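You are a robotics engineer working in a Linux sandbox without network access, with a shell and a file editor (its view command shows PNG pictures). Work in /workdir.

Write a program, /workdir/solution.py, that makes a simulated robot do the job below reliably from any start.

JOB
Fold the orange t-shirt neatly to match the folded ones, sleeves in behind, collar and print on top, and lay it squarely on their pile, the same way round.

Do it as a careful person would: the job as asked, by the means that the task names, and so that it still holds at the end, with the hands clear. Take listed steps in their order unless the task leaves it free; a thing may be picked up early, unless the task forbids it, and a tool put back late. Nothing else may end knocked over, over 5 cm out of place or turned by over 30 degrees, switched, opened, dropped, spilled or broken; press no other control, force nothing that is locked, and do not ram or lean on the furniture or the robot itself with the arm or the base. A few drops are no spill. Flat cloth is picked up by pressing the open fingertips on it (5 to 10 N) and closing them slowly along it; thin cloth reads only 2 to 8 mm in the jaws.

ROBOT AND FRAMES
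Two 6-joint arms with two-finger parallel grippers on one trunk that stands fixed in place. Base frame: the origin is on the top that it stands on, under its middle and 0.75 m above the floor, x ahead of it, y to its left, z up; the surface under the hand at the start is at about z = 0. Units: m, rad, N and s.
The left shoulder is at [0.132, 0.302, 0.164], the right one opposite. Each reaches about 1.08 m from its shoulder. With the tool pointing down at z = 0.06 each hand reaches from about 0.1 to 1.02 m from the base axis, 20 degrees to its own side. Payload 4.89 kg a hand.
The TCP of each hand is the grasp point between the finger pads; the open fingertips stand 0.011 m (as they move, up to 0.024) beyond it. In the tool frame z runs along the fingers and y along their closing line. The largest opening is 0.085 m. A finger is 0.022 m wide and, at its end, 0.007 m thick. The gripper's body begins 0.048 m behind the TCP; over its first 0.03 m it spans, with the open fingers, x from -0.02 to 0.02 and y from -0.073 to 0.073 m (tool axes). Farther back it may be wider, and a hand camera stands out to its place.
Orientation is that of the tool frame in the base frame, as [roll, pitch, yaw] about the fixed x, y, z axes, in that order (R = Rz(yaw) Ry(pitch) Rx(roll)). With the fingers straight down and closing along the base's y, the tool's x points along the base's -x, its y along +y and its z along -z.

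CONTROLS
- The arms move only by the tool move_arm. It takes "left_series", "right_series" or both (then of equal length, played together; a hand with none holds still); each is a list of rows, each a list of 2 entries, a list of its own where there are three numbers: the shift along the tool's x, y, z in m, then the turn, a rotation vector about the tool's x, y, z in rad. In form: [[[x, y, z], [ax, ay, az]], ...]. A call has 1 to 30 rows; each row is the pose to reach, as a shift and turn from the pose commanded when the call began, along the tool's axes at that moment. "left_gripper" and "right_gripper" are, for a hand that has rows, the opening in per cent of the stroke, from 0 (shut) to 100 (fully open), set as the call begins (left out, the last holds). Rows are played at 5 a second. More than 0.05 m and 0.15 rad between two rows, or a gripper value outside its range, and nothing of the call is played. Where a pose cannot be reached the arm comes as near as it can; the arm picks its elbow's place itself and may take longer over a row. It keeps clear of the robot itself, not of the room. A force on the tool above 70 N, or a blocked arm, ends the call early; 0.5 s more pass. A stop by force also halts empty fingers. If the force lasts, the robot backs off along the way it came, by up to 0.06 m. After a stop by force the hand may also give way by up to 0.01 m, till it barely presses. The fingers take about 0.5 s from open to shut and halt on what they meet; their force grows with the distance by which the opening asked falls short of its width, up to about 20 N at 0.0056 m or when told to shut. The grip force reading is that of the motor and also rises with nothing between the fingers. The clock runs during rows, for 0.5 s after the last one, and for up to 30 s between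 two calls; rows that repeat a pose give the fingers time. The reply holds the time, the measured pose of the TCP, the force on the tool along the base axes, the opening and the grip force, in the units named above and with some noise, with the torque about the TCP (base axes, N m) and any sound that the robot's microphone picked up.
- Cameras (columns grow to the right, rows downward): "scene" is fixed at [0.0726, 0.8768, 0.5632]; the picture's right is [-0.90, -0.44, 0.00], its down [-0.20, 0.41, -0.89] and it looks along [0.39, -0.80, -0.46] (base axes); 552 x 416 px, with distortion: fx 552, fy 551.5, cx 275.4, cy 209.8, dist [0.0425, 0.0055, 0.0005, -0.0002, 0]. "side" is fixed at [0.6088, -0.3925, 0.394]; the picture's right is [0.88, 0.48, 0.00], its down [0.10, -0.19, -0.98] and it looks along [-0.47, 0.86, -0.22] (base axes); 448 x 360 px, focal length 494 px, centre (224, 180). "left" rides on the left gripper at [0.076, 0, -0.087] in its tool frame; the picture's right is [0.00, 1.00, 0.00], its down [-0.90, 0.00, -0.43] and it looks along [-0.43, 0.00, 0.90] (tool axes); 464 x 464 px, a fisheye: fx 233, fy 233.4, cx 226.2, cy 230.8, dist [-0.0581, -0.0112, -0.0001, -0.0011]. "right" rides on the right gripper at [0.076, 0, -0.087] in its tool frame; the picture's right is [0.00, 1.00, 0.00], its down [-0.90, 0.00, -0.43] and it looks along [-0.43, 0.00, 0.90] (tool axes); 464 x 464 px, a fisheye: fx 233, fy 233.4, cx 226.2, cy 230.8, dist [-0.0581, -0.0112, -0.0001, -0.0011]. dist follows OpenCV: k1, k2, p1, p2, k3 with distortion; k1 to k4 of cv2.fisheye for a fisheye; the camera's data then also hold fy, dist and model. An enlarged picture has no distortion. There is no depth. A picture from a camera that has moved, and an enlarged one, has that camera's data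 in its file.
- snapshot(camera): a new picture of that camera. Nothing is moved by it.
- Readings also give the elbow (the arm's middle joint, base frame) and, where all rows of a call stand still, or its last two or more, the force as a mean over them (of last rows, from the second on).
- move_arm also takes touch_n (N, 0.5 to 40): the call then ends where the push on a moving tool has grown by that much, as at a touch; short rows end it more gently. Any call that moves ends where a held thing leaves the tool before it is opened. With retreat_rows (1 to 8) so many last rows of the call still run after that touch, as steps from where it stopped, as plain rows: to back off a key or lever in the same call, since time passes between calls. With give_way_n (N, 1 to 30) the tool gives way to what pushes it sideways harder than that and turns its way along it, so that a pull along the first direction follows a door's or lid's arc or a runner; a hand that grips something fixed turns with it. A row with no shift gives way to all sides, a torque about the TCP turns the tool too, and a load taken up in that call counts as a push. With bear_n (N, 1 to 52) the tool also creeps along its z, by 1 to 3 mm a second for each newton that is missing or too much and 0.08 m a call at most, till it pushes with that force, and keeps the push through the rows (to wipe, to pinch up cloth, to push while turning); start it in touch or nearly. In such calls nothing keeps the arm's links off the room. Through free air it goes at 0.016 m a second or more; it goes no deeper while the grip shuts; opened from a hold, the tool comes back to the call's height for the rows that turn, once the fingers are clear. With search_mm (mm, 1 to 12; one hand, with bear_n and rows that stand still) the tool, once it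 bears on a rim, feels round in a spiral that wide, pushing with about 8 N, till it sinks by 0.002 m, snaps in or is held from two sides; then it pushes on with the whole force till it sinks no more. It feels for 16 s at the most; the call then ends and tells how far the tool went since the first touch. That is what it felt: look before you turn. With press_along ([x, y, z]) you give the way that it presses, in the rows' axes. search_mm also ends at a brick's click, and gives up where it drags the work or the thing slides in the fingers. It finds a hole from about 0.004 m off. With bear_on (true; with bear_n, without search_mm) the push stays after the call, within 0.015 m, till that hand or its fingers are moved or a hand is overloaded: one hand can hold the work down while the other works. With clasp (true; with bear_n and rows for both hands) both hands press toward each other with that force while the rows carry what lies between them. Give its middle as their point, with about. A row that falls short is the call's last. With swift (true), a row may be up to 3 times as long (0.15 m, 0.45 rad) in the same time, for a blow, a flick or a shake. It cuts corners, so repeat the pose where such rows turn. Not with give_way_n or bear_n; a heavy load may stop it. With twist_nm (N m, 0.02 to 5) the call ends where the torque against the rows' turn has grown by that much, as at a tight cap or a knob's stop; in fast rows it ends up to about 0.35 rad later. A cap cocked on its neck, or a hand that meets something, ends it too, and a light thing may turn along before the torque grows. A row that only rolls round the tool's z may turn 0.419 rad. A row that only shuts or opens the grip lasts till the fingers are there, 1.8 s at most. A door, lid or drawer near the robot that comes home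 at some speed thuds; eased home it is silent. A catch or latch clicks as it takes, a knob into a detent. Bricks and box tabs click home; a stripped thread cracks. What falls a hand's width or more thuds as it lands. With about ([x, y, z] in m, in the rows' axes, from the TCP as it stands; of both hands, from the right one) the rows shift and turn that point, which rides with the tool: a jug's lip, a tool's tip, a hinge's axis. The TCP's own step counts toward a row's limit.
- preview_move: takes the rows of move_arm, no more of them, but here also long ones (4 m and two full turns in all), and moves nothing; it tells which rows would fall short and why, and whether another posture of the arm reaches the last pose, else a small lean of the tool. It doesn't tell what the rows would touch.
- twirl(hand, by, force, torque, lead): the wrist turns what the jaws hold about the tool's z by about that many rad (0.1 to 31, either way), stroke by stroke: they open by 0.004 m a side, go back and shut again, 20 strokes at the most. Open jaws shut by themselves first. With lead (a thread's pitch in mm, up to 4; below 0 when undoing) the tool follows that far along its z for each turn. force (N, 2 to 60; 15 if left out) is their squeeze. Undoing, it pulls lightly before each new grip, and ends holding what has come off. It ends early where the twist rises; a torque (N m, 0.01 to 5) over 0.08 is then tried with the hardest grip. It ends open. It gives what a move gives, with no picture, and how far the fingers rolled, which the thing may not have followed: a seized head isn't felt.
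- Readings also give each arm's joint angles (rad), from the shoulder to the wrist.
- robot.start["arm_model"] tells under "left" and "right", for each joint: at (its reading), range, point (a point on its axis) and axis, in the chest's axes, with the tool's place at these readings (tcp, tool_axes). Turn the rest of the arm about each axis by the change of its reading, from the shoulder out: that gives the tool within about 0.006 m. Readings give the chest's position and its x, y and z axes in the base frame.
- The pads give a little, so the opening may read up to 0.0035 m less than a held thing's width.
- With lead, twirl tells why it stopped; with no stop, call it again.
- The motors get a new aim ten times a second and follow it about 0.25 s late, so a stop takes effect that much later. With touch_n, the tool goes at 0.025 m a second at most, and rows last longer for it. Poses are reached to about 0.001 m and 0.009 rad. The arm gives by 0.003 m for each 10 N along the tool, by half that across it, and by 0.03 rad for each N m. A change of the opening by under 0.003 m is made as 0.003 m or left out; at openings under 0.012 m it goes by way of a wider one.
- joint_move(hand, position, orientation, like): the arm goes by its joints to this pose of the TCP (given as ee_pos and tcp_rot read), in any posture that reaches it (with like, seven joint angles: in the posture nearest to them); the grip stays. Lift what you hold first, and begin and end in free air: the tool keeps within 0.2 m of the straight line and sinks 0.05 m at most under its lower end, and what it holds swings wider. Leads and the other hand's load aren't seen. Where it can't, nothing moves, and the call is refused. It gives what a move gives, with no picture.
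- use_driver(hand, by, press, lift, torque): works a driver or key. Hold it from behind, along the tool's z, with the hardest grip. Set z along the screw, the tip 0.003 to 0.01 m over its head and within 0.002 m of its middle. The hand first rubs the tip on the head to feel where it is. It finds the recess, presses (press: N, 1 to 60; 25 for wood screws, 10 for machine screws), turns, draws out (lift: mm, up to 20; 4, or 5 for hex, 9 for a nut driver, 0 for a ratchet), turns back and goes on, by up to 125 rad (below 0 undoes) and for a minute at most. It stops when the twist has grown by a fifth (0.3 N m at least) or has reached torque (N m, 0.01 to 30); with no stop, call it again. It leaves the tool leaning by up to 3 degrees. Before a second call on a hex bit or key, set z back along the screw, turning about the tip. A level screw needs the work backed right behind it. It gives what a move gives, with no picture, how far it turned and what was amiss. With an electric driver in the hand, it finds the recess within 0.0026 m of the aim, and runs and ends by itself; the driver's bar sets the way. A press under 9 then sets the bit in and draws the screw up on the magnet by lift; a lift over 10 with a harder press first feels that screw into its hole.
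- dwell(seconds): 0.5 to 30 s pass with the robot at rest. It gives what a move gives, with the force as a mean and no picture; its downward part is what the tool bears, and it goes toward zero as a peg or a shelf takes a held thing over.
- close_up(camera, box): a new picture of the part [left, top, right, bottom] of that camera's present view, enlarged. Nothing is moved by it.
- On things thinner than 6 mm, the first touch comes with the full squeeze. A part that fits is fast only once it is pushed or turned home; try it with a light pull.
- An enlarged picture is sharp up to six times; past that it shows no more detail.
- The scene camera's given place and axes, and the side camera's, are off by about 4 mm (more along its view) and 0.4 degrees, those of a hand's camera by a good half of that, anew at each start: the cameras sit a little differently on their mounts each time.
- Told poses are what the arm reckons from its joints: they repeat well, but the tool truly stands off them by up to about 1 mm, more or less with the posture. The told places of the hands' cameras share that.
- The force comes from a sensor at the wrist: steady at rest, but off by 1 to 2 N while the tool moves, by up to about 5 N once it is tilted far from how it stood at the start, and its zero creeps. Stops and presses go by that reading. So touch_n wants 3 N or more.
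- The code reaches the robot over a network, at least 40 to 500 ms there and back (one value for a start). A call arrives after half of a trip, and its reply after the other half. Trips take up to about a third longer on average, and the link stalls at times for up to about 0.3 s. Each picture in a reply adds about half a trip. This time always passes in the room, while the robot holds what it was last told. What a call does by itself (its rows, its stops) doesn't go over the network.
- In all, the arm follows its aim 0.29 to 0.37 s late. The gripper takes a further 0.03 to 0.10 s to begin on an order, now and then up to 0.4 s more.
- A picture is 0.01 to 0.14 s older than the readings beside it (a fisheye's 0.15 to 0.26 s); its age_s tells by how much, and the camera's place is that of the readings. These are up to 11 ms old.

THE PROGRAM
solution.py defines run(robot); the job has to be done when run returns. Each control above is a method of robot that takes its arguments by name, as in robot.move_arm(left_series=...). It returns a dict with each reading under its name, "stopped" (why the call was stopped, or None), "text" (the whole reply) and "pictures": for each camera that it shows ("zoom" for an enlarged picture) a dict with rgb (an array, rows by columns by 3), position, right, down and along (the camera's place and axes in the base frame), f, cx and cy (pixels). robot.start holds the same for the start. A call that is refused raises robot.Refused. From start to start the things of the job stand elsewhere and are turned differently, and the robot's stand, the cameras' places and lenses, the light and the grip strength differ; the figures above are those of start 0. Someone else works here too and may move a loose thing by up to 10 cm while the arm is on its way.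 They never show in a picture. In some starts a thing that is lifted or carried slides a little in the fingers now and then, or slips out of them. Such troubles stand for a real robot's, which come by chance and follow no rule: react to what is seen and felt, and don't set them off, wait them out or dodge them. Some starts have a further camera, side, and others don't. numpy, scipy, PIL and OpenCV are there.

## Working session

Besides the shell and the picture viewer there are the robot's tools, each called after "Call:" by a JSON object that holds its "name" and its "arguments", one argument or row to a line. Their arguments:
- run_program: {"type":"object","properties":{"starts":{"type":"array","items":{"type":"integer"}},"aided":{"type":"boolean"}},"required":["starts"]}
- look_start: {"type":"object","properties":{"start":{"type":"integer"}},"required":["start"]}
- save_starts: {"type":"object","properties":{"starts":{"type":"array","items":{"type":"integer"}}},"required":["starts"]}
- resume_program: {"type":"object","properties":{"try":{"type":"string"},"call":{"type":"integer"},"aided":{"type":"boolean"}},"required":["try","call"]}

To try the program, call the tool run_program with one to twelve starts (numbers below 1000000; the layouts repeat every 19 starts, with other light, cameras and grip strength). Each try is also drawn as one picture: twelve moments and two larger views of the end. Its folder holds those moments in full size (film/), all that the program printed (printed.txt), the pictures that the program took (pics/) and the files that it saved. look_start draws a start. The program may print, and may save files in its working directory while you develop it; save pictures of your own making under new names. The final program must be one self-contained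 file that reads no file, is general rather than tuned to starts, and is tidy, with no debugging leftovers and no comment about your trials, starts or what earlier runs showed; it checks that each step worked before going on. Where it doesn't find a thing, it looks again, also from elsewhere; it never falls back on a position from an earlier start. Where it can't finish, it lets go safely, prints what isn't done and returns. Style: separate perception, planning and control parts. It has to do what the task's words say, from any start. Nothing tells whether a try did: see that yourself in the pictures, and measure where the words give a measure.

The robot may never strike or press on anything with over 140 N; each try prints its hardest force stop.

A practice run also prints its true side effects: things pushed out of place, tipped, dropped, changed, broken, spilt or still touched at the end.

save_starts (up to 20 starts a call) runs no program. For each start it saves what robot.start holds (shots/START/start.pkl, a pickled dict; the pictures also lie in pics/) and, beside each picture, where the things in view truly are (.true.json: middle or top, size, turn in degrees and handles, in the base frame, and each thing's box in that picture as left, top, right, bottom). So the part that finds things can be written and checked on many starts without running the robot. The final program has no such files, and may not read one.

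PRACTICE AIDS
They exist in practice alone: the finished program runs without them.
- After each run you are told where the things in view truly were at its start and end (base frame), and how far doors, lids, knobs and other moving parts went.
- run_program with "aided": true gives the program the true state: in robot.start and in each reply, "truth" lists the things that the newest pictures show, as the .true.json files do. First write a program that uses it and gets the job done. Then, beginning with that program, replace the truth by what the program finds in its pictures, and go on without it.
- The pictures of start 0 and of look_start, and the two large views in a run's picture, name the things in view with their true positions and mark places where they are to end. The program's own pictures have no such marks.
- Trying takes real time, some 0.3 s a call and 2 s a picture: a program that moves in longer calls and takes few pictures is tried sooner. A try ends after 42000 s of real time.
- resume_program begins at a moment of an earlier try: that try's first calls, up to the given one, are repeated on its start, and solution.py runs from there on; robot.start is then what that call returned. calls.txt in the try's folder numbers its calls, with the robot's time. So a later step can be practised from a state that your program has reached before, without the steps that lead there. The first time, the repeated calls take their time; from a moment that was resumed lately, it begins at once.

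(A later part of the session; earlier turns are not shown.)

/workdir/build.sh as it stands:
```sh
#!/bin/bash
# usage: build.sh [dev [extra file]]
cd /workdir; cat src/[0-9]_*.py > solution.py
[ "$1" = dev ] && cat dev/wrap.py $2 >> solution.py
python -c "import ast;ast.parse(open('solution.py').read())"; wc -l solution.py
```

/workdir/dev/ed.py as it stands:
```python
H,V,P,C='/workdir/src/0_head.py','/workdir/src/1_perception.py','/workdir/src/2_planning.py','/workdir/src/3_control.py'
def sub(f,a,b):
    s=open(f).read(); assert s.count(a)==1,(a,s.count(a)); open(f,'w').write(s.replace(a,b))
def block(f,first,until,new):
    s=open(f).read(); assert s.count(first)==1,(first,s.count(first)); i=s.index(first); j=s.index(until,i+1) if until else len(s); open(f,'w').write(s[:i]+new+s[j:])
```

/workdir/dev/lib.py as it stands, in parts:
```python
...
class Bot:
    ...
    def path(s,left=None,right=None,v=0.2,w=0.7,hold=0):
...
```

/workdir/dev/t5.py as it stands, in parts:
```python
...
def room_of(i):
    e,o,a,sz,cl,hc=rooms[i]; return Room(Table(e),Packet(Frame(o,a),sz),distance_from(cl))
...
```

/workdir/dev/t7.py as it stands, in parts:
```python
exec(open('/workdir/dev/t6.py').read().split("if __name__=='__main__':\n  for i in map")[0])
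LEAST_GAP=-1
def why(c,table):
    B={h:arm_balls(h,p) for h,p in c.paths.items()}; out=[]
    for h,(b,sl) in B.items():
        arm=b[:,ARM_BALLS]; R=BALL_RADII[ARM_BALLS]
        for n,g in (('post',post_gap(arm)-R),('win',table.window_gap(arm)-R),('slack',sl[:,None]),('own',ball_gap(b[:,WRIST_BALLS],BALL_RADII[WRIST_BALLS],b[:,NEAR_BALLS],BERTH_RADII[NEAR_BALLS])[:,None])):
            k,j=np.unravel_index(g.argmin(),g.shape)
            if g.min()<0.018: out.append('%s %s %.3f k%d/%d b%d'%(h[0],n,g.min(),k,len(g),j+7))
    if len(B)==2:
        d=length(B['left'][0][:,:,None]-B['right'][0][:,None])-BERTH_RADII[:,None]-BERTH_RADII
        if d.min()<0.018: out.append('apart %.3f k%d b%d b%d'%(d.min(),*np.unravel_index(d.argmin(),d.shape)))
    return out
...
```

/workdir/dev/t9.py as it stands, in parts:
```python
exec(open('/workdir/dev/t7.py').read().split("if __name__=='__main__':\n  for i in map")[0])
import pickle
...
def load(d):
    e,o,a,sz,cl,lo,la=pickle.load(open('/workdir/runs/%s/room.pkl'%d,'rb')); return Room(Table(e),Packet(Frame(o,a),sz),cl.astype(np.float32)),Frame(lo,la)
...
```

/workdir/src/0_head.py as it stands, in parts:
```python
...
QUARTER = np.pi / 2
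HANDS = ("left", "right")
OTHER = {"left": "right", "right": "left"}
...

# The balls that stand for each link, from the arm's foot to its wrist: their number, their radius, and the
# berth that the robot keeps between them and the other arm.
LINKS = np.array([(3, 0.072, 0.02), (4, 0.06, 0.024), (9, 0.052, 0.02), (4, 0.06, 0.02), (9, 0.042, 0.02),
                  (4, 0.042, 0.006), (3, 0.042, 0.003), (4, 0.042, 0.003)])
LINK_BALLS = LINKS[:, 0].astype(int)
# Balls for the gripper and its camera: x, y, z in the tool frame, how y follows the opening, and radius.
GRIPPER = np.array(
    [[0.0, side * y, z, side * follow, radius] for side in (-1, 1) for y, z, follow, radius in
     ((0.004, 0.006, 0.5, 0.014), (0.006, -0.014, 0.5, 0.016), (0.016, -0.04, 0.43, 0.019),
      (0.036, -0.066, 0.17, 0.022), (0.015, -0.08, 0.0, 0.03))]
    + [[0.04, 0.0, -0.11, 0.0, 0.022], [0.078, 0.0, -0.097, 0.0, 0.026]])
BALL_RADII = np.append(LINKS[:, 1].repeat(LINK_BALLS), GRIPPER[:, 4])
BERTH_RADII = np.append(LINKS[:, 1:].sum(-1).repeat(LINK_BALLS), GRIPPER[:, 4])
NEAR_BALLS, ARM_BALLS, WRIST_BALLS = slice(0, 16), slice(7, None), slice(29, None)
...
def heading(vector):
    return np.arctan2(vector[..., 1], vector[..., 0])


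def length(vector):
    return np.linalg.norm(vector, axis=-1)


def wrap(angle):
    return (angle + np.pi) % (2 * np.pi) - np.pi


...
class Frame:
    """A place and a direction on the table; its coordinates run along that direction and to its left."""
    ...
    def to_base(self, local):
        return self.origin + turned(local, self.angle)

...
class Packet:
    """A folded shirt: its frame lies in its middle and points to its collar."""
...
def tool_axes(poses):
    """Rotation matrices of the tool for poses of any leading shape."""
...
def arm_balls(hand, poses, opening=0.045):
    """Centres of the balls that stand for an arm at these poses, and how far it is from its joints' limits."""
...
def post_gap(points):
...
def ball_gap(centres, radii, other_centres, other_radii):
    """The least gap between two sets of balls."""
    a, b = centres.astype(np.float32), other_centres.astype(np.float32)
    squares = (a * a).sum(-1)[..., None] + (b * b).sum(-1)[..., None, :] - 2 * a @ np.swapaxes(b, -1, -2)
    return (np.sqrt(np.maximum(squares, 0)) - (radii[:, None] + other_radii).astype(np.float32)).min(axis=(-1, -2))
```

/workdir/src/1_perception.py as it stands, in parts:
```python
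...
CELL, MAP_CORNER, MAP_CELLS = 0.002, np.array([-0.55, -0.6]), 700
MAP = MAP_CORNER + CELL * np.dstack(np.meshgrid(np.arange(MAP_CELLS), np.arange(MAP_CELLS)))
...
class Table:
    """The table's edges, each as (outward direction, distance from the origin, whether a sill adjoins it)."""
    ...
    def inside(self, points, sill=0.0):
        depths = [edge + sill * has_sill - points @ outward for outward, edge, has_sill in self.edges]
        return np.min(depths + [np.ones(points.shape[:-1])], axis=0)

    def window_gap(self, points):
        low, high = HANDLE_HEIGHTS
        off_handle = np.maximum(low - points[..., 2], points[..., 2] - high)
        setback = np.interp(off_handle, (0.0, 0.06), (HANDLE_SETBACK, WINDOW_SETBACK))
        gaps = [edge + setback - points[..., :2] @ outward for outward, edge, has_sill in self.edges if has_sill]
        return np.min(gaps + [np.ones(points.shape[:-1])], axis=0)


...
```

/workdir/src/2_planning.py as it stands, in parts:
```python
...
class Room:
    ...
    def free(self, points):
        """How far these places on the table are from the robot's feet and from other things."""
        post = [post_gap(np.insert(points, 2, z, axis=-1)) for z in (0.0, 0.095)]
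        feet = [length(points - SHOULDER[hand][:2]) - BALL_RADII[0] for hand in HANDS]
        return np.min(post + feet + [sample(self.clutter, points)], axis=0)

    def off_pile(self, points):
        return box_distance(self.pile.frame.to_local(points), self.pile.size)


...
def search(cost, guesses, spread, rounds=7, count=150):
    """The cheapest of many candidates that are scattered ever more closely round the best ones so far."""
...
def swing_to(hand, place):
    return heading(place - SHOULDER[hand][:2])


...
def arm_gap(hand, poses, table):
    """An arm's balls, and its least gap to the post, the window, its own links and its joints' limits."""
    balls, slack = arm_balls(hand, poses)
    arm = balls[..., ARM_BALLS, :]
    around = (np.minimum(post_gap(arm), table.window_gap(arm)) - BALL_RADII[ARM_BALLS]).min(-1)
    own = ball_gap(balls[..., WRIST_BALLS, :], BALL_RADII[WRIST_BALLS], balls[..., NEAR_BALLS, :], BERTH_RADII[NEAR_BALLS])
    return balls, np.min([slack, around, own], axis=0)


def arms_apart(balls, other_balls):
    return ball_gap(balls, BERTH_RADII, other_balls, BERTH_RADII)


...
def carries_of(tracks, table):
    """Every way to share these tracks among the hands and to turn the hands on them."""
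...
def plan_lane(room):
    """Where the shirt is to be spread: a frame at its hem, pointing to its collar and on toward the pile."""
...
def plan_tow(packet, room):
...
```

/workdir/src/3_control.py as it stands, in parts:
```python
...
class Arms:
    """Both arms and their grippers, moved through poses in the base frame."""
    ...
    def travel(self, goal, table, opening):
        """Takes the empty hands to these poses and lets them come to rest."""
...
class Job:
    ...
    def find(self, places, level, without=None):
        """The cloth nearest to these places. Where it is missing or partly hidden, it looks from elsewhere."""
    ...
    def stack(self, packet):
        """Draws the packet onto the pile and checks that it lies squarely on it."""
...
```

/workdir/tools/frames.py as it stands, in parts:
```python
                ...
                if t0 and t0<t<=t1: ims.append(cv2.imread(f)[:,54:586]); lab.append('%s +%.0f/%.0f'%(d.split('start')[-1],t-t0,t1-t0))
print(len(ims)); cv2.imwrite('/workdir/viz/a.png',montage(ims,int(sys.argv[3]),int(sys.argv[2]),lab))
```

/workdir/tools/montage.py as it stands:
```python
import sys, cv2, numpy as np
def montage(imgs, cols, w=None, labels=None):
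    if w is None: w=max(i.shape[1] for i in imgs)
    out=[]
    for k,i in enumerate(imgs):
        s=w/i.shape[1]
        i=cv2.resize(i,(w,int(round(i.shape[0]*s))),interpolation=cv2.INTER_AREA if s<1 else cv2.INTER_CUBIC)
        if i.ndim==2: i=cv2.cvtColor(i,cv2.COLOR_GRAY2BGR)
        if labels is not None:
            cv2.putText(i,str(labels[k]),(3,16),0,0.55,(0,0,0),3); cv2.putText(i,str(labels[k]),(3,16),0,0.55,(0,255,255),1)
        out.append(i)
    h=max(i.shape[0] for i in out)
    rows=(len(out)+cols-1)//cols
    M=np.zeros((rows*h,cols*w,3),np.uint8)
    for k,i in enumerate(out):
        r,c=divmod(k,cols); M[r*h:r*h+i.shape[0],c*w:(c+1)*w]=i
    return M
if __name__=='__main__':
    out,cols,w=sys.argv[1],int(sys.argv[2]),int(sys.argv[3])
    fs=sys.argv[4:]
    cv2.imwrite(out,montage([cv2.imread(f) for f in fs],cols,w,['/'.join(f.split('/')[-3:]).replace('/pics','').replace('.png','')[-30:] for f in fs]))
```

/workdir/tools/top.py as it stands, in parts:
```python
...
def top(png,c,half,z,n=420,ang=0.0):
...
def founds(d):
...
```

```bash
cd /workdir; cat > dev/cal2.py <<'E'
def _resume(robot):
    import pickle
    arms=Arms(robot); k=int(_os.getcwd().split('start')[-1])%3; rng=np.random.default_rng(k); table=Table([]); out=[]
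    park={'left':np.array([0.45,0.55,0.42,0,0,0]),'right':np.array([0.45,-0.3,0.42,0,0,0])}
    hand,hub,box=[('right',(0.1,-0.12,0.3,1.5,0,0),((-0.4,0.35),(-0.4,0.15))),('left',(0.22,-0.1,0.3,-1.0,0,0),((-0.25,0.2),(-0.3,0.15))),('left',(-0.25,0.15,0.3,-1.5,0,0),((-0.4,0.1),(-0.25,0.3)))][k]
    if k==1: park['right']=np.array([0.5,-0.45,0.3,0,0,0])
    if k==2: hub=(0.1,0.14,0.3,-1.5,0,0)
    arms.travel(park|{hand:np.array(hub,float)},Table([]),0.045)
    home=arms.poses[hand]; ob=arm_balls(OTHER[hand],arms.poses[OTHER[hand]])[0]; t0=_time.time()
    def gap(P):
        b,g=arm_gap(hand,P,table); return np.minimum(g,arms_apart(b,ob)-0.03)
    while len(out)<450 and _time.time()-t0<500:
        n=300; P=np.c_[rng.uniform(*box[0],n),rng.uniform(*box[1],n),rng.uniform(0.03,0.2,n),rng.uniform(-3,3,n),rng.normal(0,0.22,(n,2))]
        P[:,3]+=swing_to(hand,P[:,:2]); g=gap(P)
        for p in P[(g>-0.04)&(g<0.03)&(arms_apart(arm_balls(hand,P)[0],ob)>0.04)][:10]:
            Q=p+rng.normal(0,1,(40,6))*(0.05,0.05,0.05,0,0.15,0.15); Q[:,2]=np.maximum(Q[:,2],0.03); Q=Q[gap(Q)>0.045][:8]
            for q in Q:
                M=(home+q)/2+rng.normal(0,1,(12,6))*(0.1,0.1,0.05,0,0.15,0.15); M[:,2]=np.maximum(M[:,2],0.1)
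                ok=np.minimum(gap(np.linspace(home,M,10)).min(0),gap(np.linspace(M,q,10)).min(0))>0.035
                if ok.any(): m=M[ok][0]; break
            else: continue
            rows=np.vstack([np.linspace(home,m,4)[1:],np.linspace(m,q,4)[1:],p]); ax=tool_axes(home)
            try: r=robot.preview_move(**{hand+'_series':np.stack([(rows[:,:3]-home[:3])@ax,Rotation.from_matrix(ax.T@tool_axes(rows)).as_rotvec()],1).tolist()})
            except Exception as e: continue
            out.append((hand,rows,r['text']))
    pickle.dump(out,open('cal.pkl','wb')); print(len(out),{k:v for k,v in r.items() if k!='pictures'})
E
./build.sh dev dev/cal2.py
```

```text
1341 solution.py
```

Call:
{"name": "run_program", "arguments": {
  "starts": [0,1,5],
  "aided": true
}}

```text
start 0: the program ran to its end; ended at 127 s after 458 calls; force stops 0; side effects: none; picture: runs/021_start0/film.png
truly, at the start (base frame, m): orange t-shirt middle [0.285, 0.34, 0.034], its own corners (two of the hem, then the upper outer ends) [[0.365, 0.335, 0.001], [0.293, 0.332, 0.001], [0.243, 0.441, 0.001], [0.331, 0.273, 0.001]], the middle of its top edge [0.206, 0.361, 0.01], 18% lying open; window handle middle [0.779, 0.006, 0.377], turned to 0.0 degrees (shut 0.0, open 90.0)
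truly, at the end (base frame, m): orange t-shirt middle [0.285, 0.34, 0.034], its own corners (two of the hem, then the upper outer ends) [[0.365, 0.335, 0.001], [0.293, 0.332, 0.001], [0.243, 0.441, 0.001], [0.331, 0.273, 0.001]], the middle of its top edge [0.206, 0.361, 0.01], 18% lying open; folded orange t-shirt middle [0.115, -0.224, 0.031], turned -111.0 degrees; folded orange t-shirt middle [0.121, -0.223, 0.01], turned -112.0 degrees; red plug middle [0.212, -0.441, 0.007], turned 90.0 degrees
truly, parts that move: window handle turns from 0 (shut) to 90 (open) degrees: 0 at the start, 0 to 0 on the way, 0 at the end
457 {'stopped': None, 'text': "right hand would fall short: row 7 (row 7: the arm would meet the robot's body; short by 0.01 m and 0.017 rad; no clear posture reaches the last pose from here; it does with the tool turned by [0.157, -0.192, 0.087] rad about the base axes)", 'right hand would fall short': "row 7 (row 7: the arm would meet the robot's body; short by 0.01 m and 0.017 rad; no clear posture reaches the last pose from here; it does with the tool turned by [0.157, -0.192, 0.087] rad about the base axes)", 'truth': [{'name': 'orange t-shirt', 'centre': [0.285, 0.34, 0.034], 'corners': [[0.237, 0.27, 0.008], [0.349, 0.259, 0.011], [0.326, 0.431, 0.007], [0.214, 0.434, 0.003]], 'top_z': 0.113, 'own_corners': [[0.365, 0.335, 0.001], [0.293, 0.332, 0.001], [0.243, 0.441, 0.001], [0.331, 0.273, 0.001]], 'lies_open': 0.18, 'neck': [0.206, 0.361, 0.01]}, {'name': 'folded orange t-shirt', 'centre': [0.115, -0.224, 0.031], 'size': [0.189, 0.229, 0.021], 'yaw': -111.0, 'tilt': 0, 'foot_top_z': [0.021, 0.042]}, {'name': 'folded orange t-shirt', 'centre': [0.121, -0.223, 0.01], 'size': [0.189, 0.229, 0.021], 'yaw': -112.0, 'tilt': 0, 'foot_top_z': [-0.002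, 0.022]}, {'name': 'red plug', 'centre': [0.212, -0.441, 0.007], 'size': [0.014, 0.014, 0.073], 'yaw': 90.0, 'tilt': 90, 'foot_top_z': [0.0, 0.014]}]}
396 s real, t=3

start 1: the program ran to its end; ended at 3 s after 1 calls; force stops 0; side effects: none; picture: runs/021_start1/film.png
truly, at the start (base frame, m): orange t-shirt middle [0.376, 0.096, 0.034], its own corners (two of the hem, then the upper outer ends) [[0.44, 0.049, 0.001], [0.378, 0.085, 0.001], [0.396, 0.204, 0.001], [0.378, 0.015, 0.001]], the middle of its top edge [0.32, 0.157, 0.01], 18% lying open
truly, at the end (base frame, m): orange t-shirt middle [0.376, 0.096, 0.034], its own corners (two of the hem, then the upper outer ends) [[0.44, 0.049, 0.001], [0.378, 0.085, 0.001], [0.396, 0.204, 0.001], [0.378, 0.015, 0.001]], the middle of its top edge [0.32, 0.157, 0.01], 18% lying open; window handle middle [0.414, -0.405, 0.377], turned to 0.0 degrees (shut 0.0, open 90.0)
truly, parts that move: window handle turns from 0 (shut) to 90 (open) degrees: 0 at the start, 0 to 0 on the way, 0 at the end
CRASH
5 s real, t=3

start 5: the program ran to its end; ended at 202 s after 455 calls; force stops 0; side effects: none; picture: runs/021_start5/film.png
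truly, at the start (base frame, m): orange t-shirt middle [0.396, 0.334, 0.034], its own corners (two of the hem, then the upper outer ends) [[0.467, 0.37, 0.001], [0.406, 0.331, 0.001], [0.308, 0.4, 0.001], [0.469, 0.3, 0.001]], the middle of its top edge [0.316, 0.312, 0.01], 18% lying open
truly, at the end (base frame, m): orange t-shirt middle [0.396, 0.334, 0.034], its own corners (two of the hem, then the upper outer ends) [[0.467, 0.37, 0.001], [0.406, 0.331, 0.001], [0.308, 0.4, 0.001], [0.469, 0.3, 0.001]], the middle of its top edge [0.316, 0.312, 0.01], 18% lying open; folded orange t-shirt middle [0.108, -0.197, 0.031], turned -115.0 degrees; folded orange t-shirt middle [0.113, -0.194, 0.01], turned -116.0 degrees
454 {'stopped': None, 'text': "left hand would fall short: row 7 (row 7: the arm would meet the robot's body; short by 0.054 m and 0.175 rad; no clear posture reaches the last pose from here; it does with the tool turned by [-0.244, -0.087, 0.017] rad about the base axes)", 'left hand would fall short': "row 7 (row 7: the arm would meet the robot's body; short by 0.054 m and 0.175 rad; no clear posture reaches the last pose from here; it does with the tool turned by [-0.244, -0.087, 0.017] rad about the base axes)", 'truth': [{'name': 'orange t-shirt', 'centre': [0.396, 0.334, 0.034], 'corners': [[0.287, 0.379, 0.003], [0.389, 0.249, 0.008], [0.492, 0.296, 0.011], [0.385, 0.433, 0.007]], 'top_z': 0.113, 'own_corners': [[0.467, 0.37, 0.001], [0.406, 0.331, 0.001], [0.308, 0.4, 0.001], [0.469, 0.3, 0.001]], 'lies_open': 0.18, 'neck': [0.316, 0.312, 0.01]}, {'name': 'folded orange t-shirt', 'centre': [0.108, -0.197, 0.031], 'size': [0.189, 0.229, 0.021], 'yaw': -115.0, 'tilt': 0, 'foot_top_z': [0.021, 0.042]}, {'name': 'folded orange t-shirt', 'centre':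 [0.113, -0.194, 0.01], 'size': [0.189, 0.229, 0.021], 'yaw': -116.0, 'tilt': 0, 'foot_top_z': [-0.002, 0.022]}]}
491 s real, t=4
```

```bash
cd /workdir; export OMP_NUM_THREADS=1 OPENBLAS_NUM_THREADS=1; tail -5 runs/021_start1/log.txt | cut -c1-200; cat > dev/t12.py <<'E'
for f in '0_head 1_perception 2_planning'.split(): exec(open('/workdir/src/%s.py'%f).read())
import pickle,re,collections,glob
np.set_printoptions(precision=3,suppress=True,linewidth=170)
def parts(hand,p):
    b,sl=arm_balls(hand,p); post=post_gap(b)-BALL_RADII; post[:7]=1
    d=length(b[WRIST_BALLS][:,None]-b[NEAR_BALLS])-BALL_RADII[WRIST_BALLS][:,None]-BERTH_RADII[NEAR_BALLS]
    i,j=np.unravel_index(d.argmin(),d.shape)
    return (post.min(),post.argmin(),b[post.argmin(),2]),(d.min(),i+29,j),sl
for f in sorted(glob.glob('runs/02[12]_*/cal.pkl')):
    C=pickle.load(open(f,'rb')); print(f,len(C)); B=[];OK=[]
    why=collections.Counter()
    for hand,rows,t in C:
        if 'every row' in t: OK.append(parts(hand,rows[-1])); continue
        m=re.search(r'\(row (\d+): (.*?); short by (\S+) m and (\S+) rad',t); why[m[1],m[2]]+=1
        if m[1]=='7':
            q,p=rows[-2:]; s=float(m[3])/length((p-q)[:3]); B.append((m[2][-12:],*parts(hand,p+(q-p)*min(s,1)),float(m[3])))
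    print(why,len(OK))
    G=collections.defaultdict(list)
    for w,post,own,sl,sh in B:
        k=int(np.argmin([post[0],own[0],sl+0.01])); G[w,['post b%d'%(np.searchsorted(np.cumsum(np.r_[LINK_BALLS,10,2]),post[1],'right')),'own %d-%d'%tuple(np.searchsorted(np.cumsum(np.r_[LINK_BALLS,10,2]),own[1:],'right')),'slack'][k]].append([post[0],own[0],sl][k])
    for k,v in sorted(G.items()): print('  blocked',k,len(v),np.percentile(v,[0,25,50,75,100]))
    G=collections.defaultdict(list)
    for post,own,sl in OK:
        k=int(np.argmin([post[0],own[0],sl])); G[['post b%d'%(np.searchsorted(np.cumsum(np.r_[LINK_BALLS,10,2]),post[1],'right')),'own %d-%d'%tuple(np.searchsorted(np.cumsum(np.r_[LINK_BALLS,10,2]),own[1:],'right')),'slack'][k]].append([post[0],own[0],sl][k])
    for k,v in sorted(G.items()): print('  ok',k,len(v),np.percentile(v,[0,25,50,75,100]))
E
python3 dev/t12.py
```

```text
    count = self.play(dict(zip(hands, knots.swapaxes(0, 1))), opening, manner)
  File "solution.py", line 963, in play
    raise Trouble("a hand was stopped on its way")
<run_path>.Trouble: a hand was stopped on its way

runs/021_start0/cal.pkl 457
Counter({('7', "the arm would meet the robot's body"): 227, ('6', 'joint 6 at its end (1 is at the shoulder)'): 24, ('7', 'joint 6 at its end (1 is at the shoulder)'): 7, ('5', 'joint 6 at its end (1 is at the shoulder)'): 5, ('6', "the arm would meet the robot's body"): 4, ('5', "the arm would meet the robot's body"): 1}) 189
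  blocked ('he shoulder)', 'slack') 7 [-0.006 -0.003 -0.002  0.004  0.008]
  blocked ("robot's body", 'own 5-0') 40 [0.012 0.013 0.013 0.014 0.016]
  blocked ("robot's body", 'own 6-1') 3 [0.011 0.012 0.013 0.014 0.015]
  blocked ("robot's body", 'own 6-2') 4 [0.009 0.009 0.009 0.011 0.014]
  blocked ("robot's body", 'own 8-0') 2 [0.006 0.007 0.009 0.011 0.013]
  blocked ("robot's body", 'own 8-1') 31 [-0.005  0.004  0.008  0.01   0.02 ]
  blocked ("robot's body", 'own 9-1') 15 [-0.01  -0.008 -0.005 -0.003  0.01 ]
  blocked ("robot's body", 'post b3') 1 [0.009 0.009 0.009 0.009 0.009]
  blocked ("robot's body", 'post b4') 25 [-0.003  0.015  0.026  0.029  0.03 ]
  blocked ("robot's body", 'post b5') 46 [0.001 0.005 0.011 0.019 0.027]
  blocked ("robot's body", 'post b6') 2 [-0.001  0.001  0.004  0.006  0.008]
  blocked ("robot's body", 'post b7') 14 [-0.004 -0.     0.001  0.005  0.023]
  blocked ("robot's body", 'post b8') 29 [-0.037 -0.013 -0.     0.006  0.022]
  blocked ("robot's body", 'post b9') 15 [-0.014 -0.006 -0.002  0.     0.027]
  ok own 5-0 15 [0.007 0.014 0.021 0.024 0.029]
  ok own 6-1 2 [0.018 0.02  0.023 0.025 0.028]
  ok own 6-2 3 [0.016 0.018 0.021 0.025 0.029]
  ok own 8-1 11 [-0.01   0.005  0.015  0.021  0.03 ]
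  ok own 9-1 9 [-0.008 -0.005  0.01   0.017  0.021]
  ok post b3 2 [0.146 0.152 0.157 0.163 0.168]
  ok post b4 11 [-0.006  0.008  0.011  0.022  0.025]
  ok post b5 19 [0.    0.011 0.021 0.023 0.026]
  ok post b6 5 [0.008 0.014 0.023 0.029 0.05 ]
  ok post b7 15 [-0.002  0.013  0.017  0.025  0.03 ]
  ok post b8 67 [-0.038  0.003  0.012  0.026  0.159]
  ok post b9 12 [-0.005  0.009  0.014  0.028  0.107]
  ok slack 18 [-0.004  0.013  0.019  0.025  0.074]
runs/021_start5/cal.pkl 454
Counter({('7', "the arm would meet the robot's body"): 230, ('6', 'joint 6 at its end (1 is at the shoulder)'): 23, ('5', 'joint 6 at its end (1 is at the shoulder)'): 4, ('7', 'joint 6 at its end (1 is at the shoulder)'): 2}) 195
  blocked ('he shoulder)', 'slack') 2 [-0.006 -0.005 -0.005 -0.004 -0.004]
  blocked ("robot's body", 'own 5-0') 14 [0.012 0.013 0.013 0.014 0.015]
  blocked ("robot's body", 'own 6-2') 1 [0.011 0.011 0.011 0.011 0.011]
  blocked ("robot's body", 'own 8-1') 17 [-0.005  0.003  0.005  0.008  0.023]
  blocked ("robot's body", 'own 9-1') 12 [-0.022 -0.006 -0.004 -0.002  0.006]
  blocked ("robot's body", 'post b4') 53 [-0.004  0.     0.019  0.027  0.031]
  blocked ("robot's body", 'post b5') 51 [0.001 0.005 0.015 0.023 0.029]
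  blocked ("robot's body", 'post b6') 4 [0.001 0.001 0.002 0.003 0.003]
  blocked ("robot's body", 'post b7') 15 [-0.003  0.001  0.003  0.005  0.021]
  blocked ("robot's body", 'post b8') 44 [-0.035 -0.008  0.001  0.006  0.026]
  blocked ("robot's body", 'post b9') 19 [-0.01  -0.005 -0.003 -0.     0.006]
  ok own 5-0 5 [0.015 0.023 0.024 0.025 0.027]
  ok own 6-2 2 [0.019 0.02  0.02  0.021 0.022]
  ok own 8-0 2 [-0.003  0.     0.004  0.007  0.011]
  ok own 8-1 16 [-0.011  0.01   0.017  0.022  0.027]
  ok own 9-1 9 [-0.001  0.007  0.017  0.021  0.028]
  ok post b4 32 [-0.004  0.005  0.015  0.023  0.03 ]
  ok post b5 21 [0.004 0.012 0.022 0.028 0.03 ]
  ok post b7 19 [-0.002  0.005  0.016  0.02   0.026]
  ok post b8 68 [-0.035 -0.002  0.012  0.023  0.101]
  ok post b9 17 [-0.006  0.007  0.011  0.021  0.028]
  ok slack 4 [0.006 0.015 0.021 0.034 0.067]
```

```bash
cd /workdir; export OMP_NUM_THREADS=1 OPENBLAS_NUM_THREADS=1; grep STOP runs/021_start1/log.txt | cut -c1-330; cat > dev/t13.py <<'E'
for f in '0_head 1_perception 2_planning'.split(): exec(open('/workdir/src/%s.py'%f).read())
import pickle,re,collections,glob
im=np.full((900,1800,3),255,np.uint8)
for k,f in enumerate(sorted(glob.glob('runs/021_*/cal.pkl'))):
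    for hand,rows,t in pickle.load(open(f,'rb')):
        p=rows[-1]; ok='every row' in t
        if not ok:
            m=re.search(r'\(row (\d+): (.*?); short by (\S+) m and (\S+) rad',t)
            if m[1]!='7' or 'body' not in m[2]: continue
            q=rows[-2]; p=p+(q-p)*min(float(m[3])/length((p-q)[:3]),1)
        b,sl=arm_balls(hand,p); post=post_gap(b)-BALL_RADII; post[:7]=1; i=post.argmin()
        own=ball_gap(b[WRIST_BALLS],BALL_RADII[WRIST_BALLS],b[NEAR_BALLS],BERTH_RADII[NEAR_BALLS])
        if post[i]<0.04 and own>0.03:
            c=(0,160,0) if ok else (0,0,255)
            cv2.putText(im,str(i),(int(450+post[i]*9000),int(880-b[i,2]*1300)),0,0.35,c,1)
            a=np.degrees(heading(b[i,:2]-np.array([-0.007-(b[i,2]-0.1)*0.21/0.9,0])))
            if 20<=i<=35: cv2.putText(im,'%d'%(post[i]*1000),(int(1350+a*2.4),int(880-b[i,2]*1300)),0,0.35,c,1)
for g in (-0.02,0,0.02,0.04): cv2.line(im,(int(450+g*9000),0),(int(450+g*9000),900),(200,200,200))
for z in np.arange(0,0.7,0.1): cv2.line(im,(0,int(880-z*1300)),(1800,int(880-z*1300)),(200,200,200))
cv2.imwrite('viz/a.png',im)
E
python3 dev/t13.py
```

```text
  #1 t=2.6 (5s) n=16 left_gripper=52.9 l [0.309, 0.136, 0.317] o=0.0454 F=[0.3, 1.7, -0.3] r [0.487, -0.236, 0.294] o=0.0454 F=[0.7, -1.5, -0.2] STOP stopped in row 11 (right hand): the arm was blocked; the commanded pose is now the measured one NOTE the right forearm leant on something, up to 45 N
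```

View /workdir/viz/a.png

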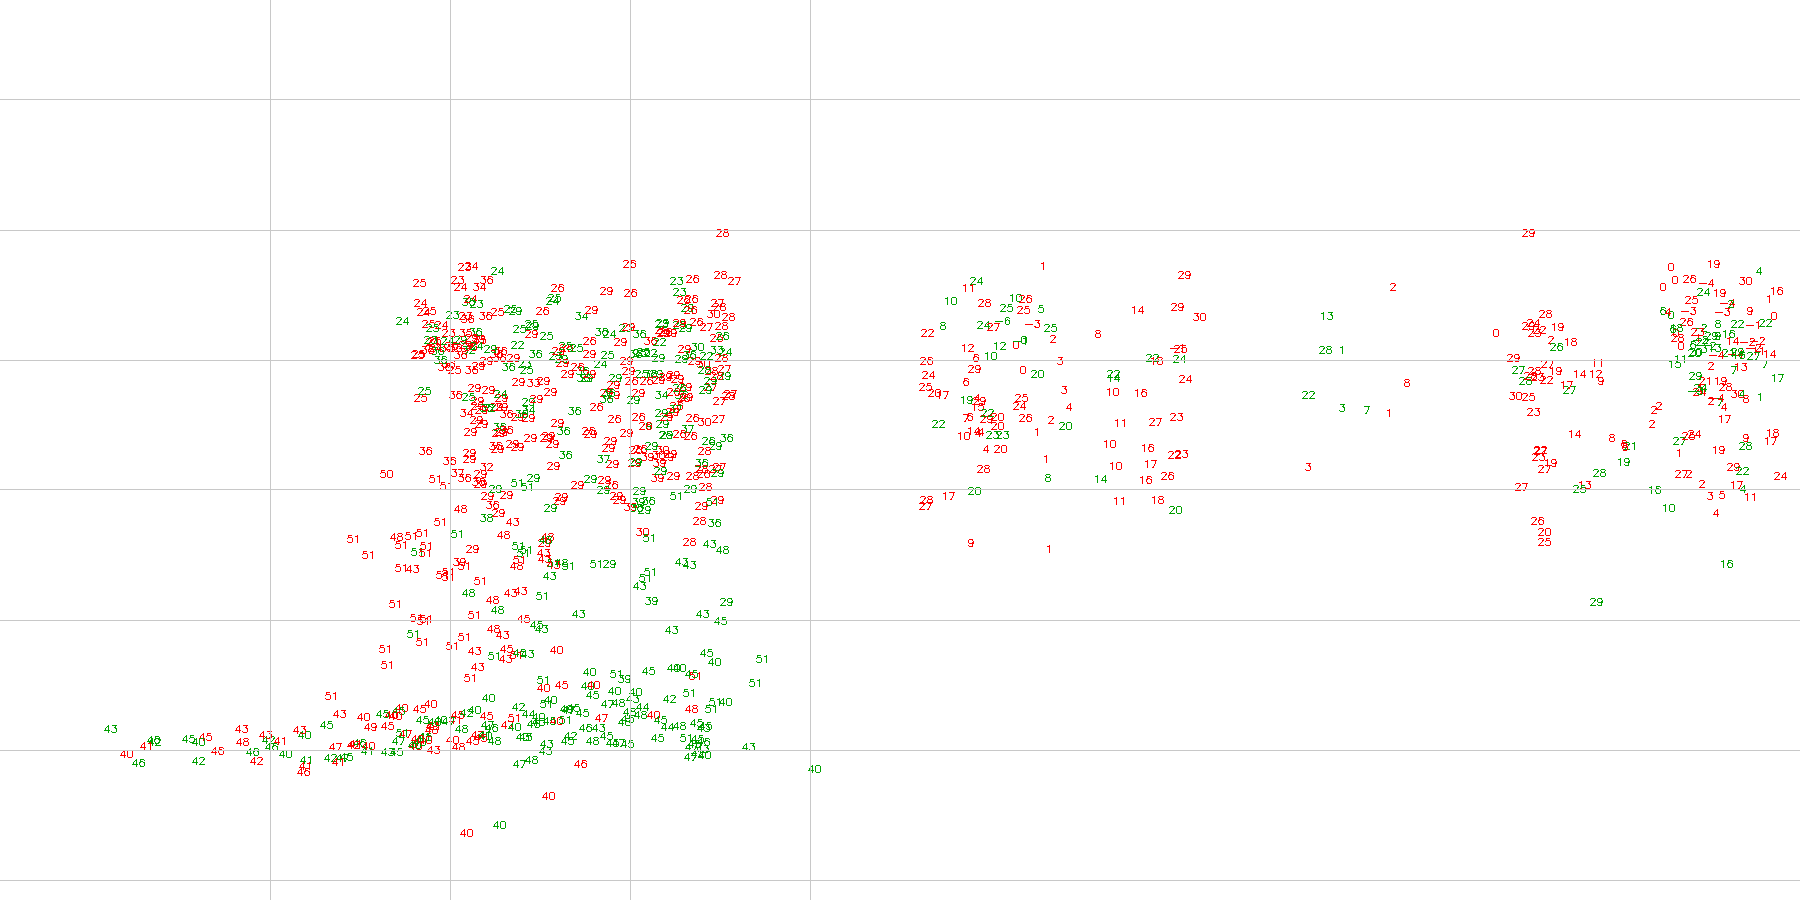

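```bash
cd /workdir; export OMP_NUM_THREADS=1 OPENBLAS_NUM_THREADS=1; cat > dev/t14.py <<'E'
for f in '0_head 1_perception 2_planning'.split(): exec(open('/workdir/src/%s.py'%f).read())
import pickle,re,collections,glob
np.set_printoptions(precision=3,suppress=True,linewidth=170)
S=[];D=[]
for f in sorted(glob.glob('runs/021_*/cal.pkl')):
    for hand,rows,t in pickle.load(open(f,'rb')):
        p=rows[-1]; ok='every row' in t
        if not ok:
            m=re.search(r'\(row (\d+): (.*?); short by (\S+) m and (\S+) rad',t)
            if m[1]!='7' or 'body' not in m[2]: continue
            q=rows[-2]; p=p+(q-p)*min(float(m[3])/length((p-q)[:3]),1)
        S.append((ok,arm_balls(hand,p)[0]))
for f in sorted(glob.glob('runs/019_*/cal.pkl')):
    for q,p,t in pickle.load(open(f,'rb')):
        ok='every row' in t
        if ok or ('row 2' in t and 'other arm' in t and 'row 1' not in t): D.append((ok,[arm_balls(h,p[i])[0] for i,h in enumerate(HANDS)]))
ok=np.array([s[0] for s in S]); B=np.array([s[1] for s in S]); ok2=np.array([s[0] for s in D]); B2=np.array([s[1] for s in D])
def test(R,W,extra=0):
    post=(post_gap(B[:,7:])-R[7:]); own=ball_gap(B[:,W:],R[W:],B[:,:16],R[:16])-extra
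    g=np.minimum(post.min(-1),own); m=own<post.min(-1)
    print(' post',np.percentile(g[~ok&~m],[5,25,50,75,95,100]),'own',np.percentile(g[~ok&m],[5,25,50,75,95,100]),'ok',np.percentile(g[ok],[5,25]))
    print('  worst post balls',[(int(post[i].argmin()+7),round(g[i],3)) for i in np.argsort(-np.where(~ok&~m,g,-1))[:8]])
    a=ball_gap(B2[:,0],R,B2[:,1],R); print('  arms blocked',np.percentile(a[~ok2],[50,90,97,100]),'ok',np.percentile(a[ok2],[0,5,25]))
test(BERTH_RADII,29)
R=BERTH_RADII.copy(); R[20:26]=0.05; R[26]=0.062; R[27:29]=0.072; test(R,29); test(R,27)
R[20:29]=0.062; R[27:29]=0.072; test(R,27)
E
python3 dev/t14.py
```

```text
 post [-0.022 -0.004  0.001  0.006  0.01   0.02 ] own [-0.007  0.003  0.007  0.008  0.011  0.022] ok [-0.018  0.002]
  worst post balls [(39, np.float64(0.02)), (39, np.float64(0.02)), (39, np.float64(0.019)), (39, np.float64(0.018)), (39, np.float64(0.016)), (47, np.float64(0.016)), (39, np.float64(0.014)), (28, np.float64(0.012))]
  arms blocked [-0.008  0.002  0.007  0.01 ] ok [-0.024 -0.004  0.008]
 post [-0.014 -0.008 -0.004 -0.     0.007  0.02 ] own [-0.007  0.003  0.007  0.008  0.011  0.022] ok [-0.013  0.001]
  worst post balls [(39, np.float64(0.02)), (39, np.float64(0.02)), (39, np.float64(0.019)), (39, np.float64(0.018)), (39, np.float64(0.016)), (47, np.float64(0.016)), (39, np.float64(0.014)), (39, np.float64(0.011))]
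  arms blocked [-0.008 -0.002  0.003  0.01 ] ok [-0.024 -0.004  0.008]
 post [-0.014 -0.008 -0.004 -0.     0.007  0.02 ] own [-0.018 -0.017 -0.013 -0.     0.009  0.015] ok [-0.015 -0.002]
  worst post balls [(39, np.float64(0.02)), (39, np.float64(0.02)), (39, np.float64(0.019)), (39, np.float64(0.018)), (39, np.float64(0.016)), (47, np.float64(0.016)), (39, np.float64(0.014)), (39, np.float64(0.011))]
  arms blocked [-0.008 -0.002  0.003  0.01 ] ok [-0.024 -0.004  0.008]
 post [-0.022 -0.009 -0.004 -0.     0.007  0.02 ] own [-0.018 -0.017 -0.013 -0.     0.009  0.015] ok [-0.019 -0.004]
  worst post balls [(39, np.float64(0.02)), (39, np.float64(0.02)), (39, np.float64(0.019)), (39, np.float64(0.018)), (39, np.float64(0.016)), (47, np.float64(0.016)), (39, np.float64(0.014)), (39, np.float64(0.011))]
  arms blocked [-0.008 -0.002  0.003  0.01 ] ok [-0.024 -0.004  0.008]
```

```bash
cd /workdir; export OMP_NUM_THREADS=1 OPENBLAS_NUM_THREADS=1; python3 - <<'E'
exec(open('dev/ed.py').read())
block(H,"# The balls that stand for each link","# Balls for the gripper",'''# The balls that stand for each link, from the arm's foot to its wrist: their number and their radius, and
# the berth that the robot keeps between them and its other parts.
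LINK_BALLS = (3, 4, 9, 4, 9, 4, 3, 4)
LINK_RADII = np.repeat((0.072, 0.06, 0.052, 0.06, 0.042, 0.042, 0.042, 0.042), LINK_BALLS)
LINK_BERTHS = np.repeat((0.02, 0.024, 0.02, 0.008, 0.02, 0.03, 0.006, 0.003), (3, 4, 13, 6, 1, 2, 4, 7))
''')
sub(H,"BALL_RADII = np.append(LINKS[:, 1].repeat(LINK_BALLS), GRIPPER[:, 4])","BALL_RADII = np.append(LINK_RADII, GRIPPER[:, 4])")
sub(H,"BERTH_RADII = np.append(LINKS[:, 1:].sum(-1).repeat(LINK_BALLS), GRIPPER[:, 4])","BERTH_RADII = np.append(LINK_RADII + LINK_BERTHS, GRIPPER[:, 4])")
block(P,"    around = (np.minimum(post_gap(arm)","    return balls, np.min",'''    around = np.minimum(post_gap(arm) - BERTH_RADII[ARM_BALLS], table.window_gap(arm) - BALL_RADII[ARM_BALLS]).min(-1)
    own = ball_gap(balls[..., WRIST_BALLS, :], BERTH_RADII[WRIST_BALLS] + 0.007, balls[..., NEAR_BALLS, :], BERTH_RADII[NEAR_BALLS])
''')
sub('dev/t7.py',"post_gap(arm)-R","post_gap(arm)-BERTH_RADII[ARM_BALLS]")
sub('dev/t7.py',"BALL_RADII[WRIST_BALLS]","BERTH_RADII[WRIST_BALLS]+0.007")
E
cat dev/t5.py; cat > dev/t15.py <<'E'
exec(open('/workdir/dev/t9.py').read().split("if __name__=='__main__':\n    room,lane=load")[0])
from montage import montage
ims=[]
for i in map(int,sys.argv[1:]):
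    room=room_of(i); lane=plan_lane(room); pk=Packet(Frame(lane.to_base((0.105,0)),lane.angle+np.pi),np.array([0.215,0.18])); m=plan_tow(pk,room)
    cs=sorted(carries_of(m.options[0],room.table),key=lambda c:c.cost); print(i,round(np.degrees(wrap(room.pile.frame.angle-pk.frame.angle))))
    for h in HANDS:
        c=[c for c in cs if h in c.paths][0]; print('   %.1f %.3f lean %.2f'%(c.cost,c.gap,length(c.paths[h][:,4:]).max()),h,why(c,room.table))
    im=np.zeros((700,700,3),np.uint8); im[room.table.inside(MAP)>0]=90; im[room.free(MAP)<0]=200; im[room.off_pile(MAP)<0]=(50,90,200)
    px=lambda P:np.round((P-MAP_CORNER)/CELL).astype(np.int32); tr=m.options[0][0]
    for p in tr[::5]: cv2.polylines(im,[px(Frame(p[:2],p[3]-QUARTER).to_base([(0,0.09),(-0.21,0.09),(-0.21,-0.09),(0,-0.09)]))],True,(0,200,0))
    cv2.polylines(im,[px(tr[:,:2])],False,(0,255,255),2); im=im.transpose(1,0,2)[::-1,::-1].copy(); cv2.putText(im,str(i),(5,120),0,1,(255,255,255),2); ims.append(im[90:,130:])
cv2.imwrite('viz/a.png',montage(ims,4,480))
E
python3 dev/t15.py 3 4 8 15 6 11 0 12
```

```text
exec(open('/workdir/dev/t3.py').read().split("if __name__=='__main__':\n  ims")[0])
exec(open('/workdir/src/2_planning.py').read())
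def room_of(i):
    e,o,a,sz,cl,hc=rooms[i]; return Room(Table(e),Packet(Frame(o,a),sz),distance_from(cl))
if __name__=='__main__':
  ims=[]
  for i in range(19):
    room=room_of(i); t=time.time(); lane=plan_lane(room); t1=time.time()
    pk=Packet(Frame(lane.to_base((0.105,0)),lane.angle+np.pi),np.array([0.225,0.18])); P,A=tow_course(pk,room); t2=time.time()
    s,V=survey(i); v=V('right',0); b=V('back',0); v.rgb[~v.seen]=b.rgb[~v.seen]; v.seen|=b.seen
    body=np.concatenate([np.linspace((0,y),(-0.22,y),8) for y in(-0.09,0.09)])
    sl=np.array([(t,s*0.215) for t in(0.27,0.3,0.34,0.38) for s in(-1,1)])
    ims.append(show(v,[(lane.to_base(shirt_outline(())),(255,255,0)),(lane.to_base(sl),(255,255,0)),(P,(0,0,255))]+[(p+turned(body,a),(0,255,255)) for p,a in zip(P[::5],A[::5])],[(room.table.inside(MAP)>0,(0,255,0)),(room.free(MAP)<0,(255,0,255))])[40:640,60:640])
    print(i,lane.origin.round(3),round(np.degrees(lane.angle)),'len %.2f'%length(np.diff(P,axis=0)).sum(),'free %.3f'%room.free(P).min(),'%.1f %.1f'%(t1-t,t2-t1))
  cv2.imwrite('/workdir/viz/a.png',montage(ims,5,360))
3 -93
   5.4 0.011 lean 0.51 left ['l post 0.011 k30/38 b27']
   5.6 0.013 lean 0.51 right ['r own 0.013 k21/38 b7']
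4 -95
   5.4 0.013 lean 0.51 left ['l post 0.013 k30/38 b36']
   5.1 0.014 lean 0.51 right ['r own 0.014 k20/38 b7']
8 -87
   8.7 0.005 lean 0.51 left ['l post 0.005 k30/36 b26']
   8.1 0.006 lean 0.51 right ['r own 0.006 k20/36 b7']
15 -99
   5.4 0.014 lean 0.51 left ['l post 0.014 k31/38 b26']
   10.9 0.005 lean 0.51 right ['r own 0.005 k20/38 b7']
6 -87
   5.0 0.017 lean 0.51 left ['l post 0.017 k26/35 b33']
   3.6 0.020 lean 0.51 right []
11 -82
   9.5 0.001 lean 0.51 left ['l post 0.001 k28/35 b27']
   3.7 0.017 lean 0.51 right ['r own 0.017 k18/35 b7']
0 -74
   0.1 0.031 lean 0.10 left []
   0.5 0.029 lean 0.22 right []
12 -114
   0.0 0.030 lean 0.00 left []
   0.0 0.030 lean 0.00 right []
```

View /workdir/viz/a.png

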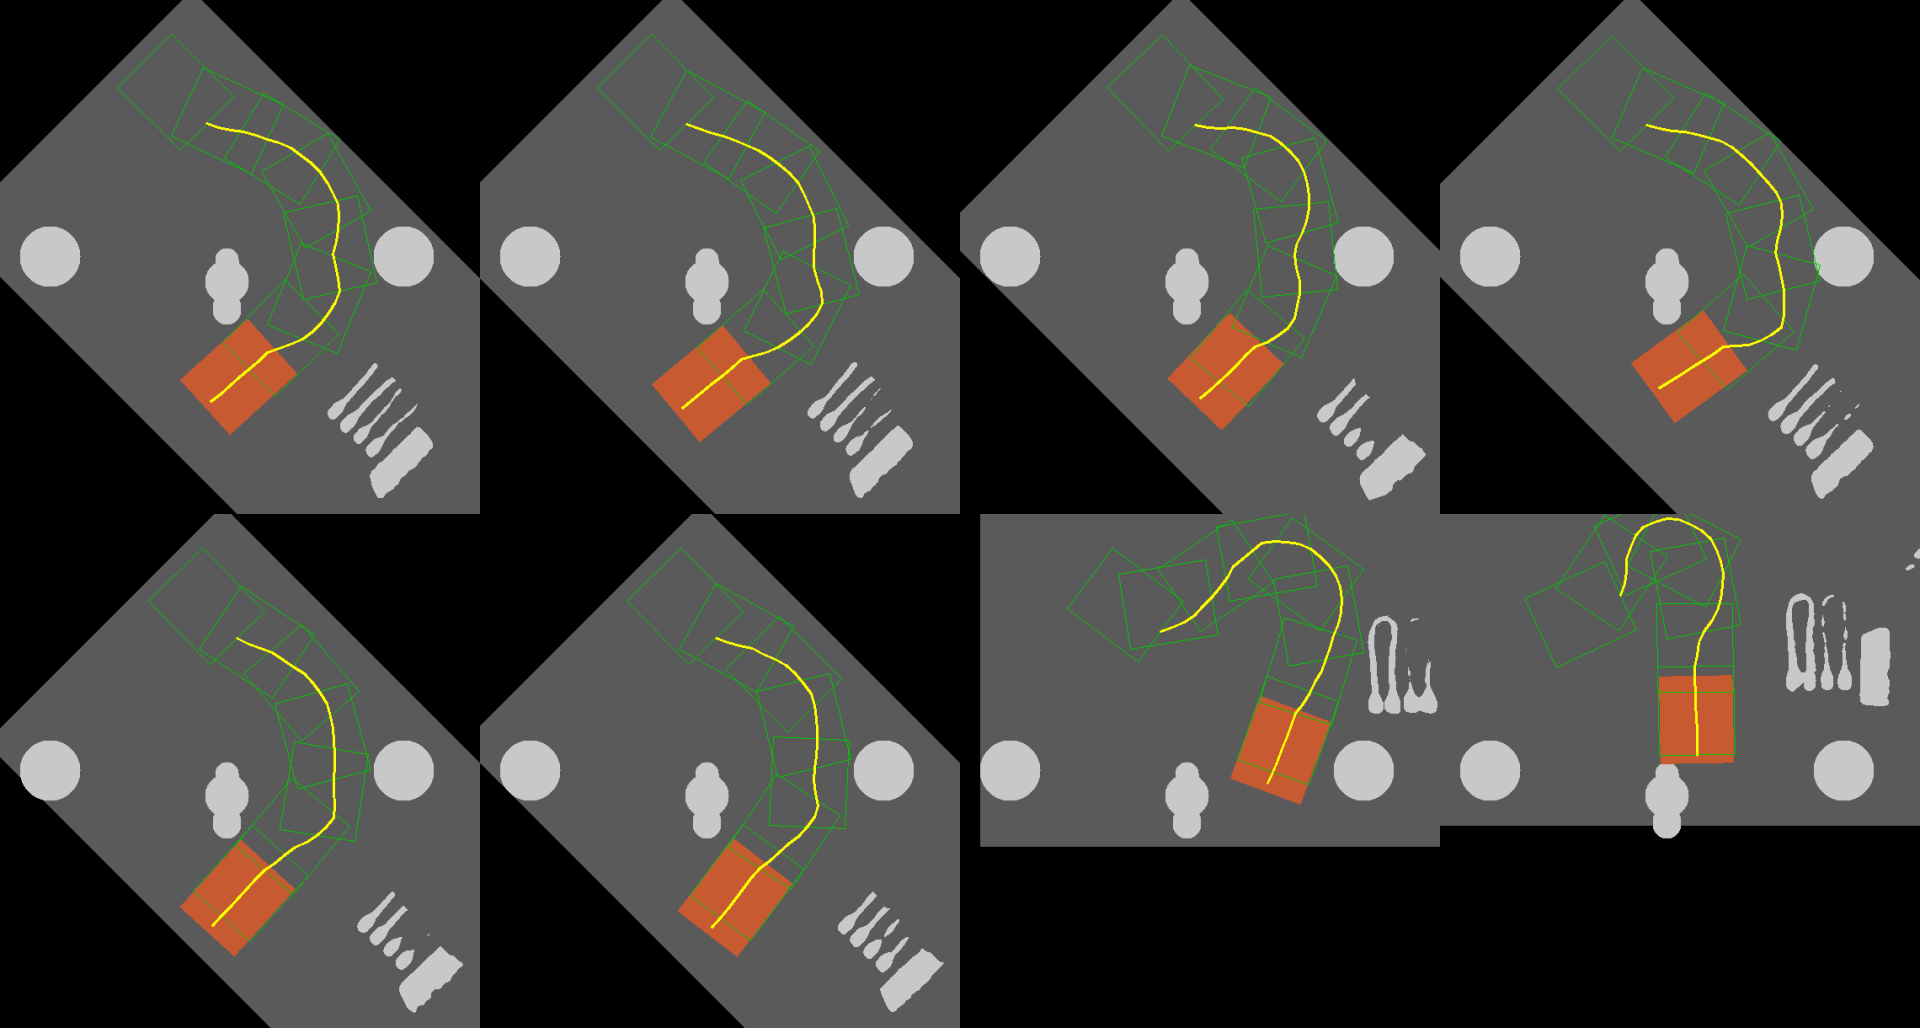

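```bash
cd /workdir; export OMP_NUM_THREADS=1 OPENBLAS_NUM_THREADS=1; python3 - <<'E'
import sys; sys.path.insert(0,'tools')
import top,cv2,glob,numpy as np,re
from montage import montage
ims=[]
for d in sorted(glob.glob('runs/018_*'))+sorted(glob.glob('runs/020_*')):
    L=open(d+'/log.txt').read(); i=L.find('STEP plan_half_fold')
    if i<0: continue
    v=int(re.findall(r'FOUND v(\d+)',L[:i])[-1]); f=[f for f in top.founds(d) if f['v']==v][0]
    c=np.array(f['c'])+0.1*np.array([np.cos(f['ang']),np.sin(f['ang'])])
    im=top.top(f['png'],c,0.14,0.004,330,f['ang']); 
    for m in re.findall(r'[lr] \[(\S+), (\S+)\] yaw (\S+)',re.search('CARRY.*',L[i:])[0]):
        p=np.array([float(m[0]),float(m[1])]); y=np.radians(float(m[2]))
        for s in(-1,1):
            pts=[]
            for a,b in((0.011,0.02),(-0.011,0.02),(-0.011,0.027),(0.011,0.027)):
                q=p+a*np.array([np.cos(y),np.sin(y)])+s*b*np.array([-np.sin(y),np.cos(y)])-c
                u=q@[np.cos(f['ang']),np.sin(f['ang'])]; w=q@[-np.sin(f['ang']),np.cos(f['ang'])]; pts.append((165-w/0.14*165,165-u/0.14*165))
            cv2.polylines(im,[np.int32(pts)],True,(255,255,0))
    e=re.search(r'gripper=0.0.*',L[i:]); e=' '.join(re.findall(r'o=0.00(\d+)',e[0])) if e else ''
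    cv2.putText(im,d[5:]+' '+e,(3,320),0,0.5,(0,255,255),1); ims.append(im)
cv2.imwrite('viz/a.png',montage(ims,6,330))
E
```

```text
(no output)
```

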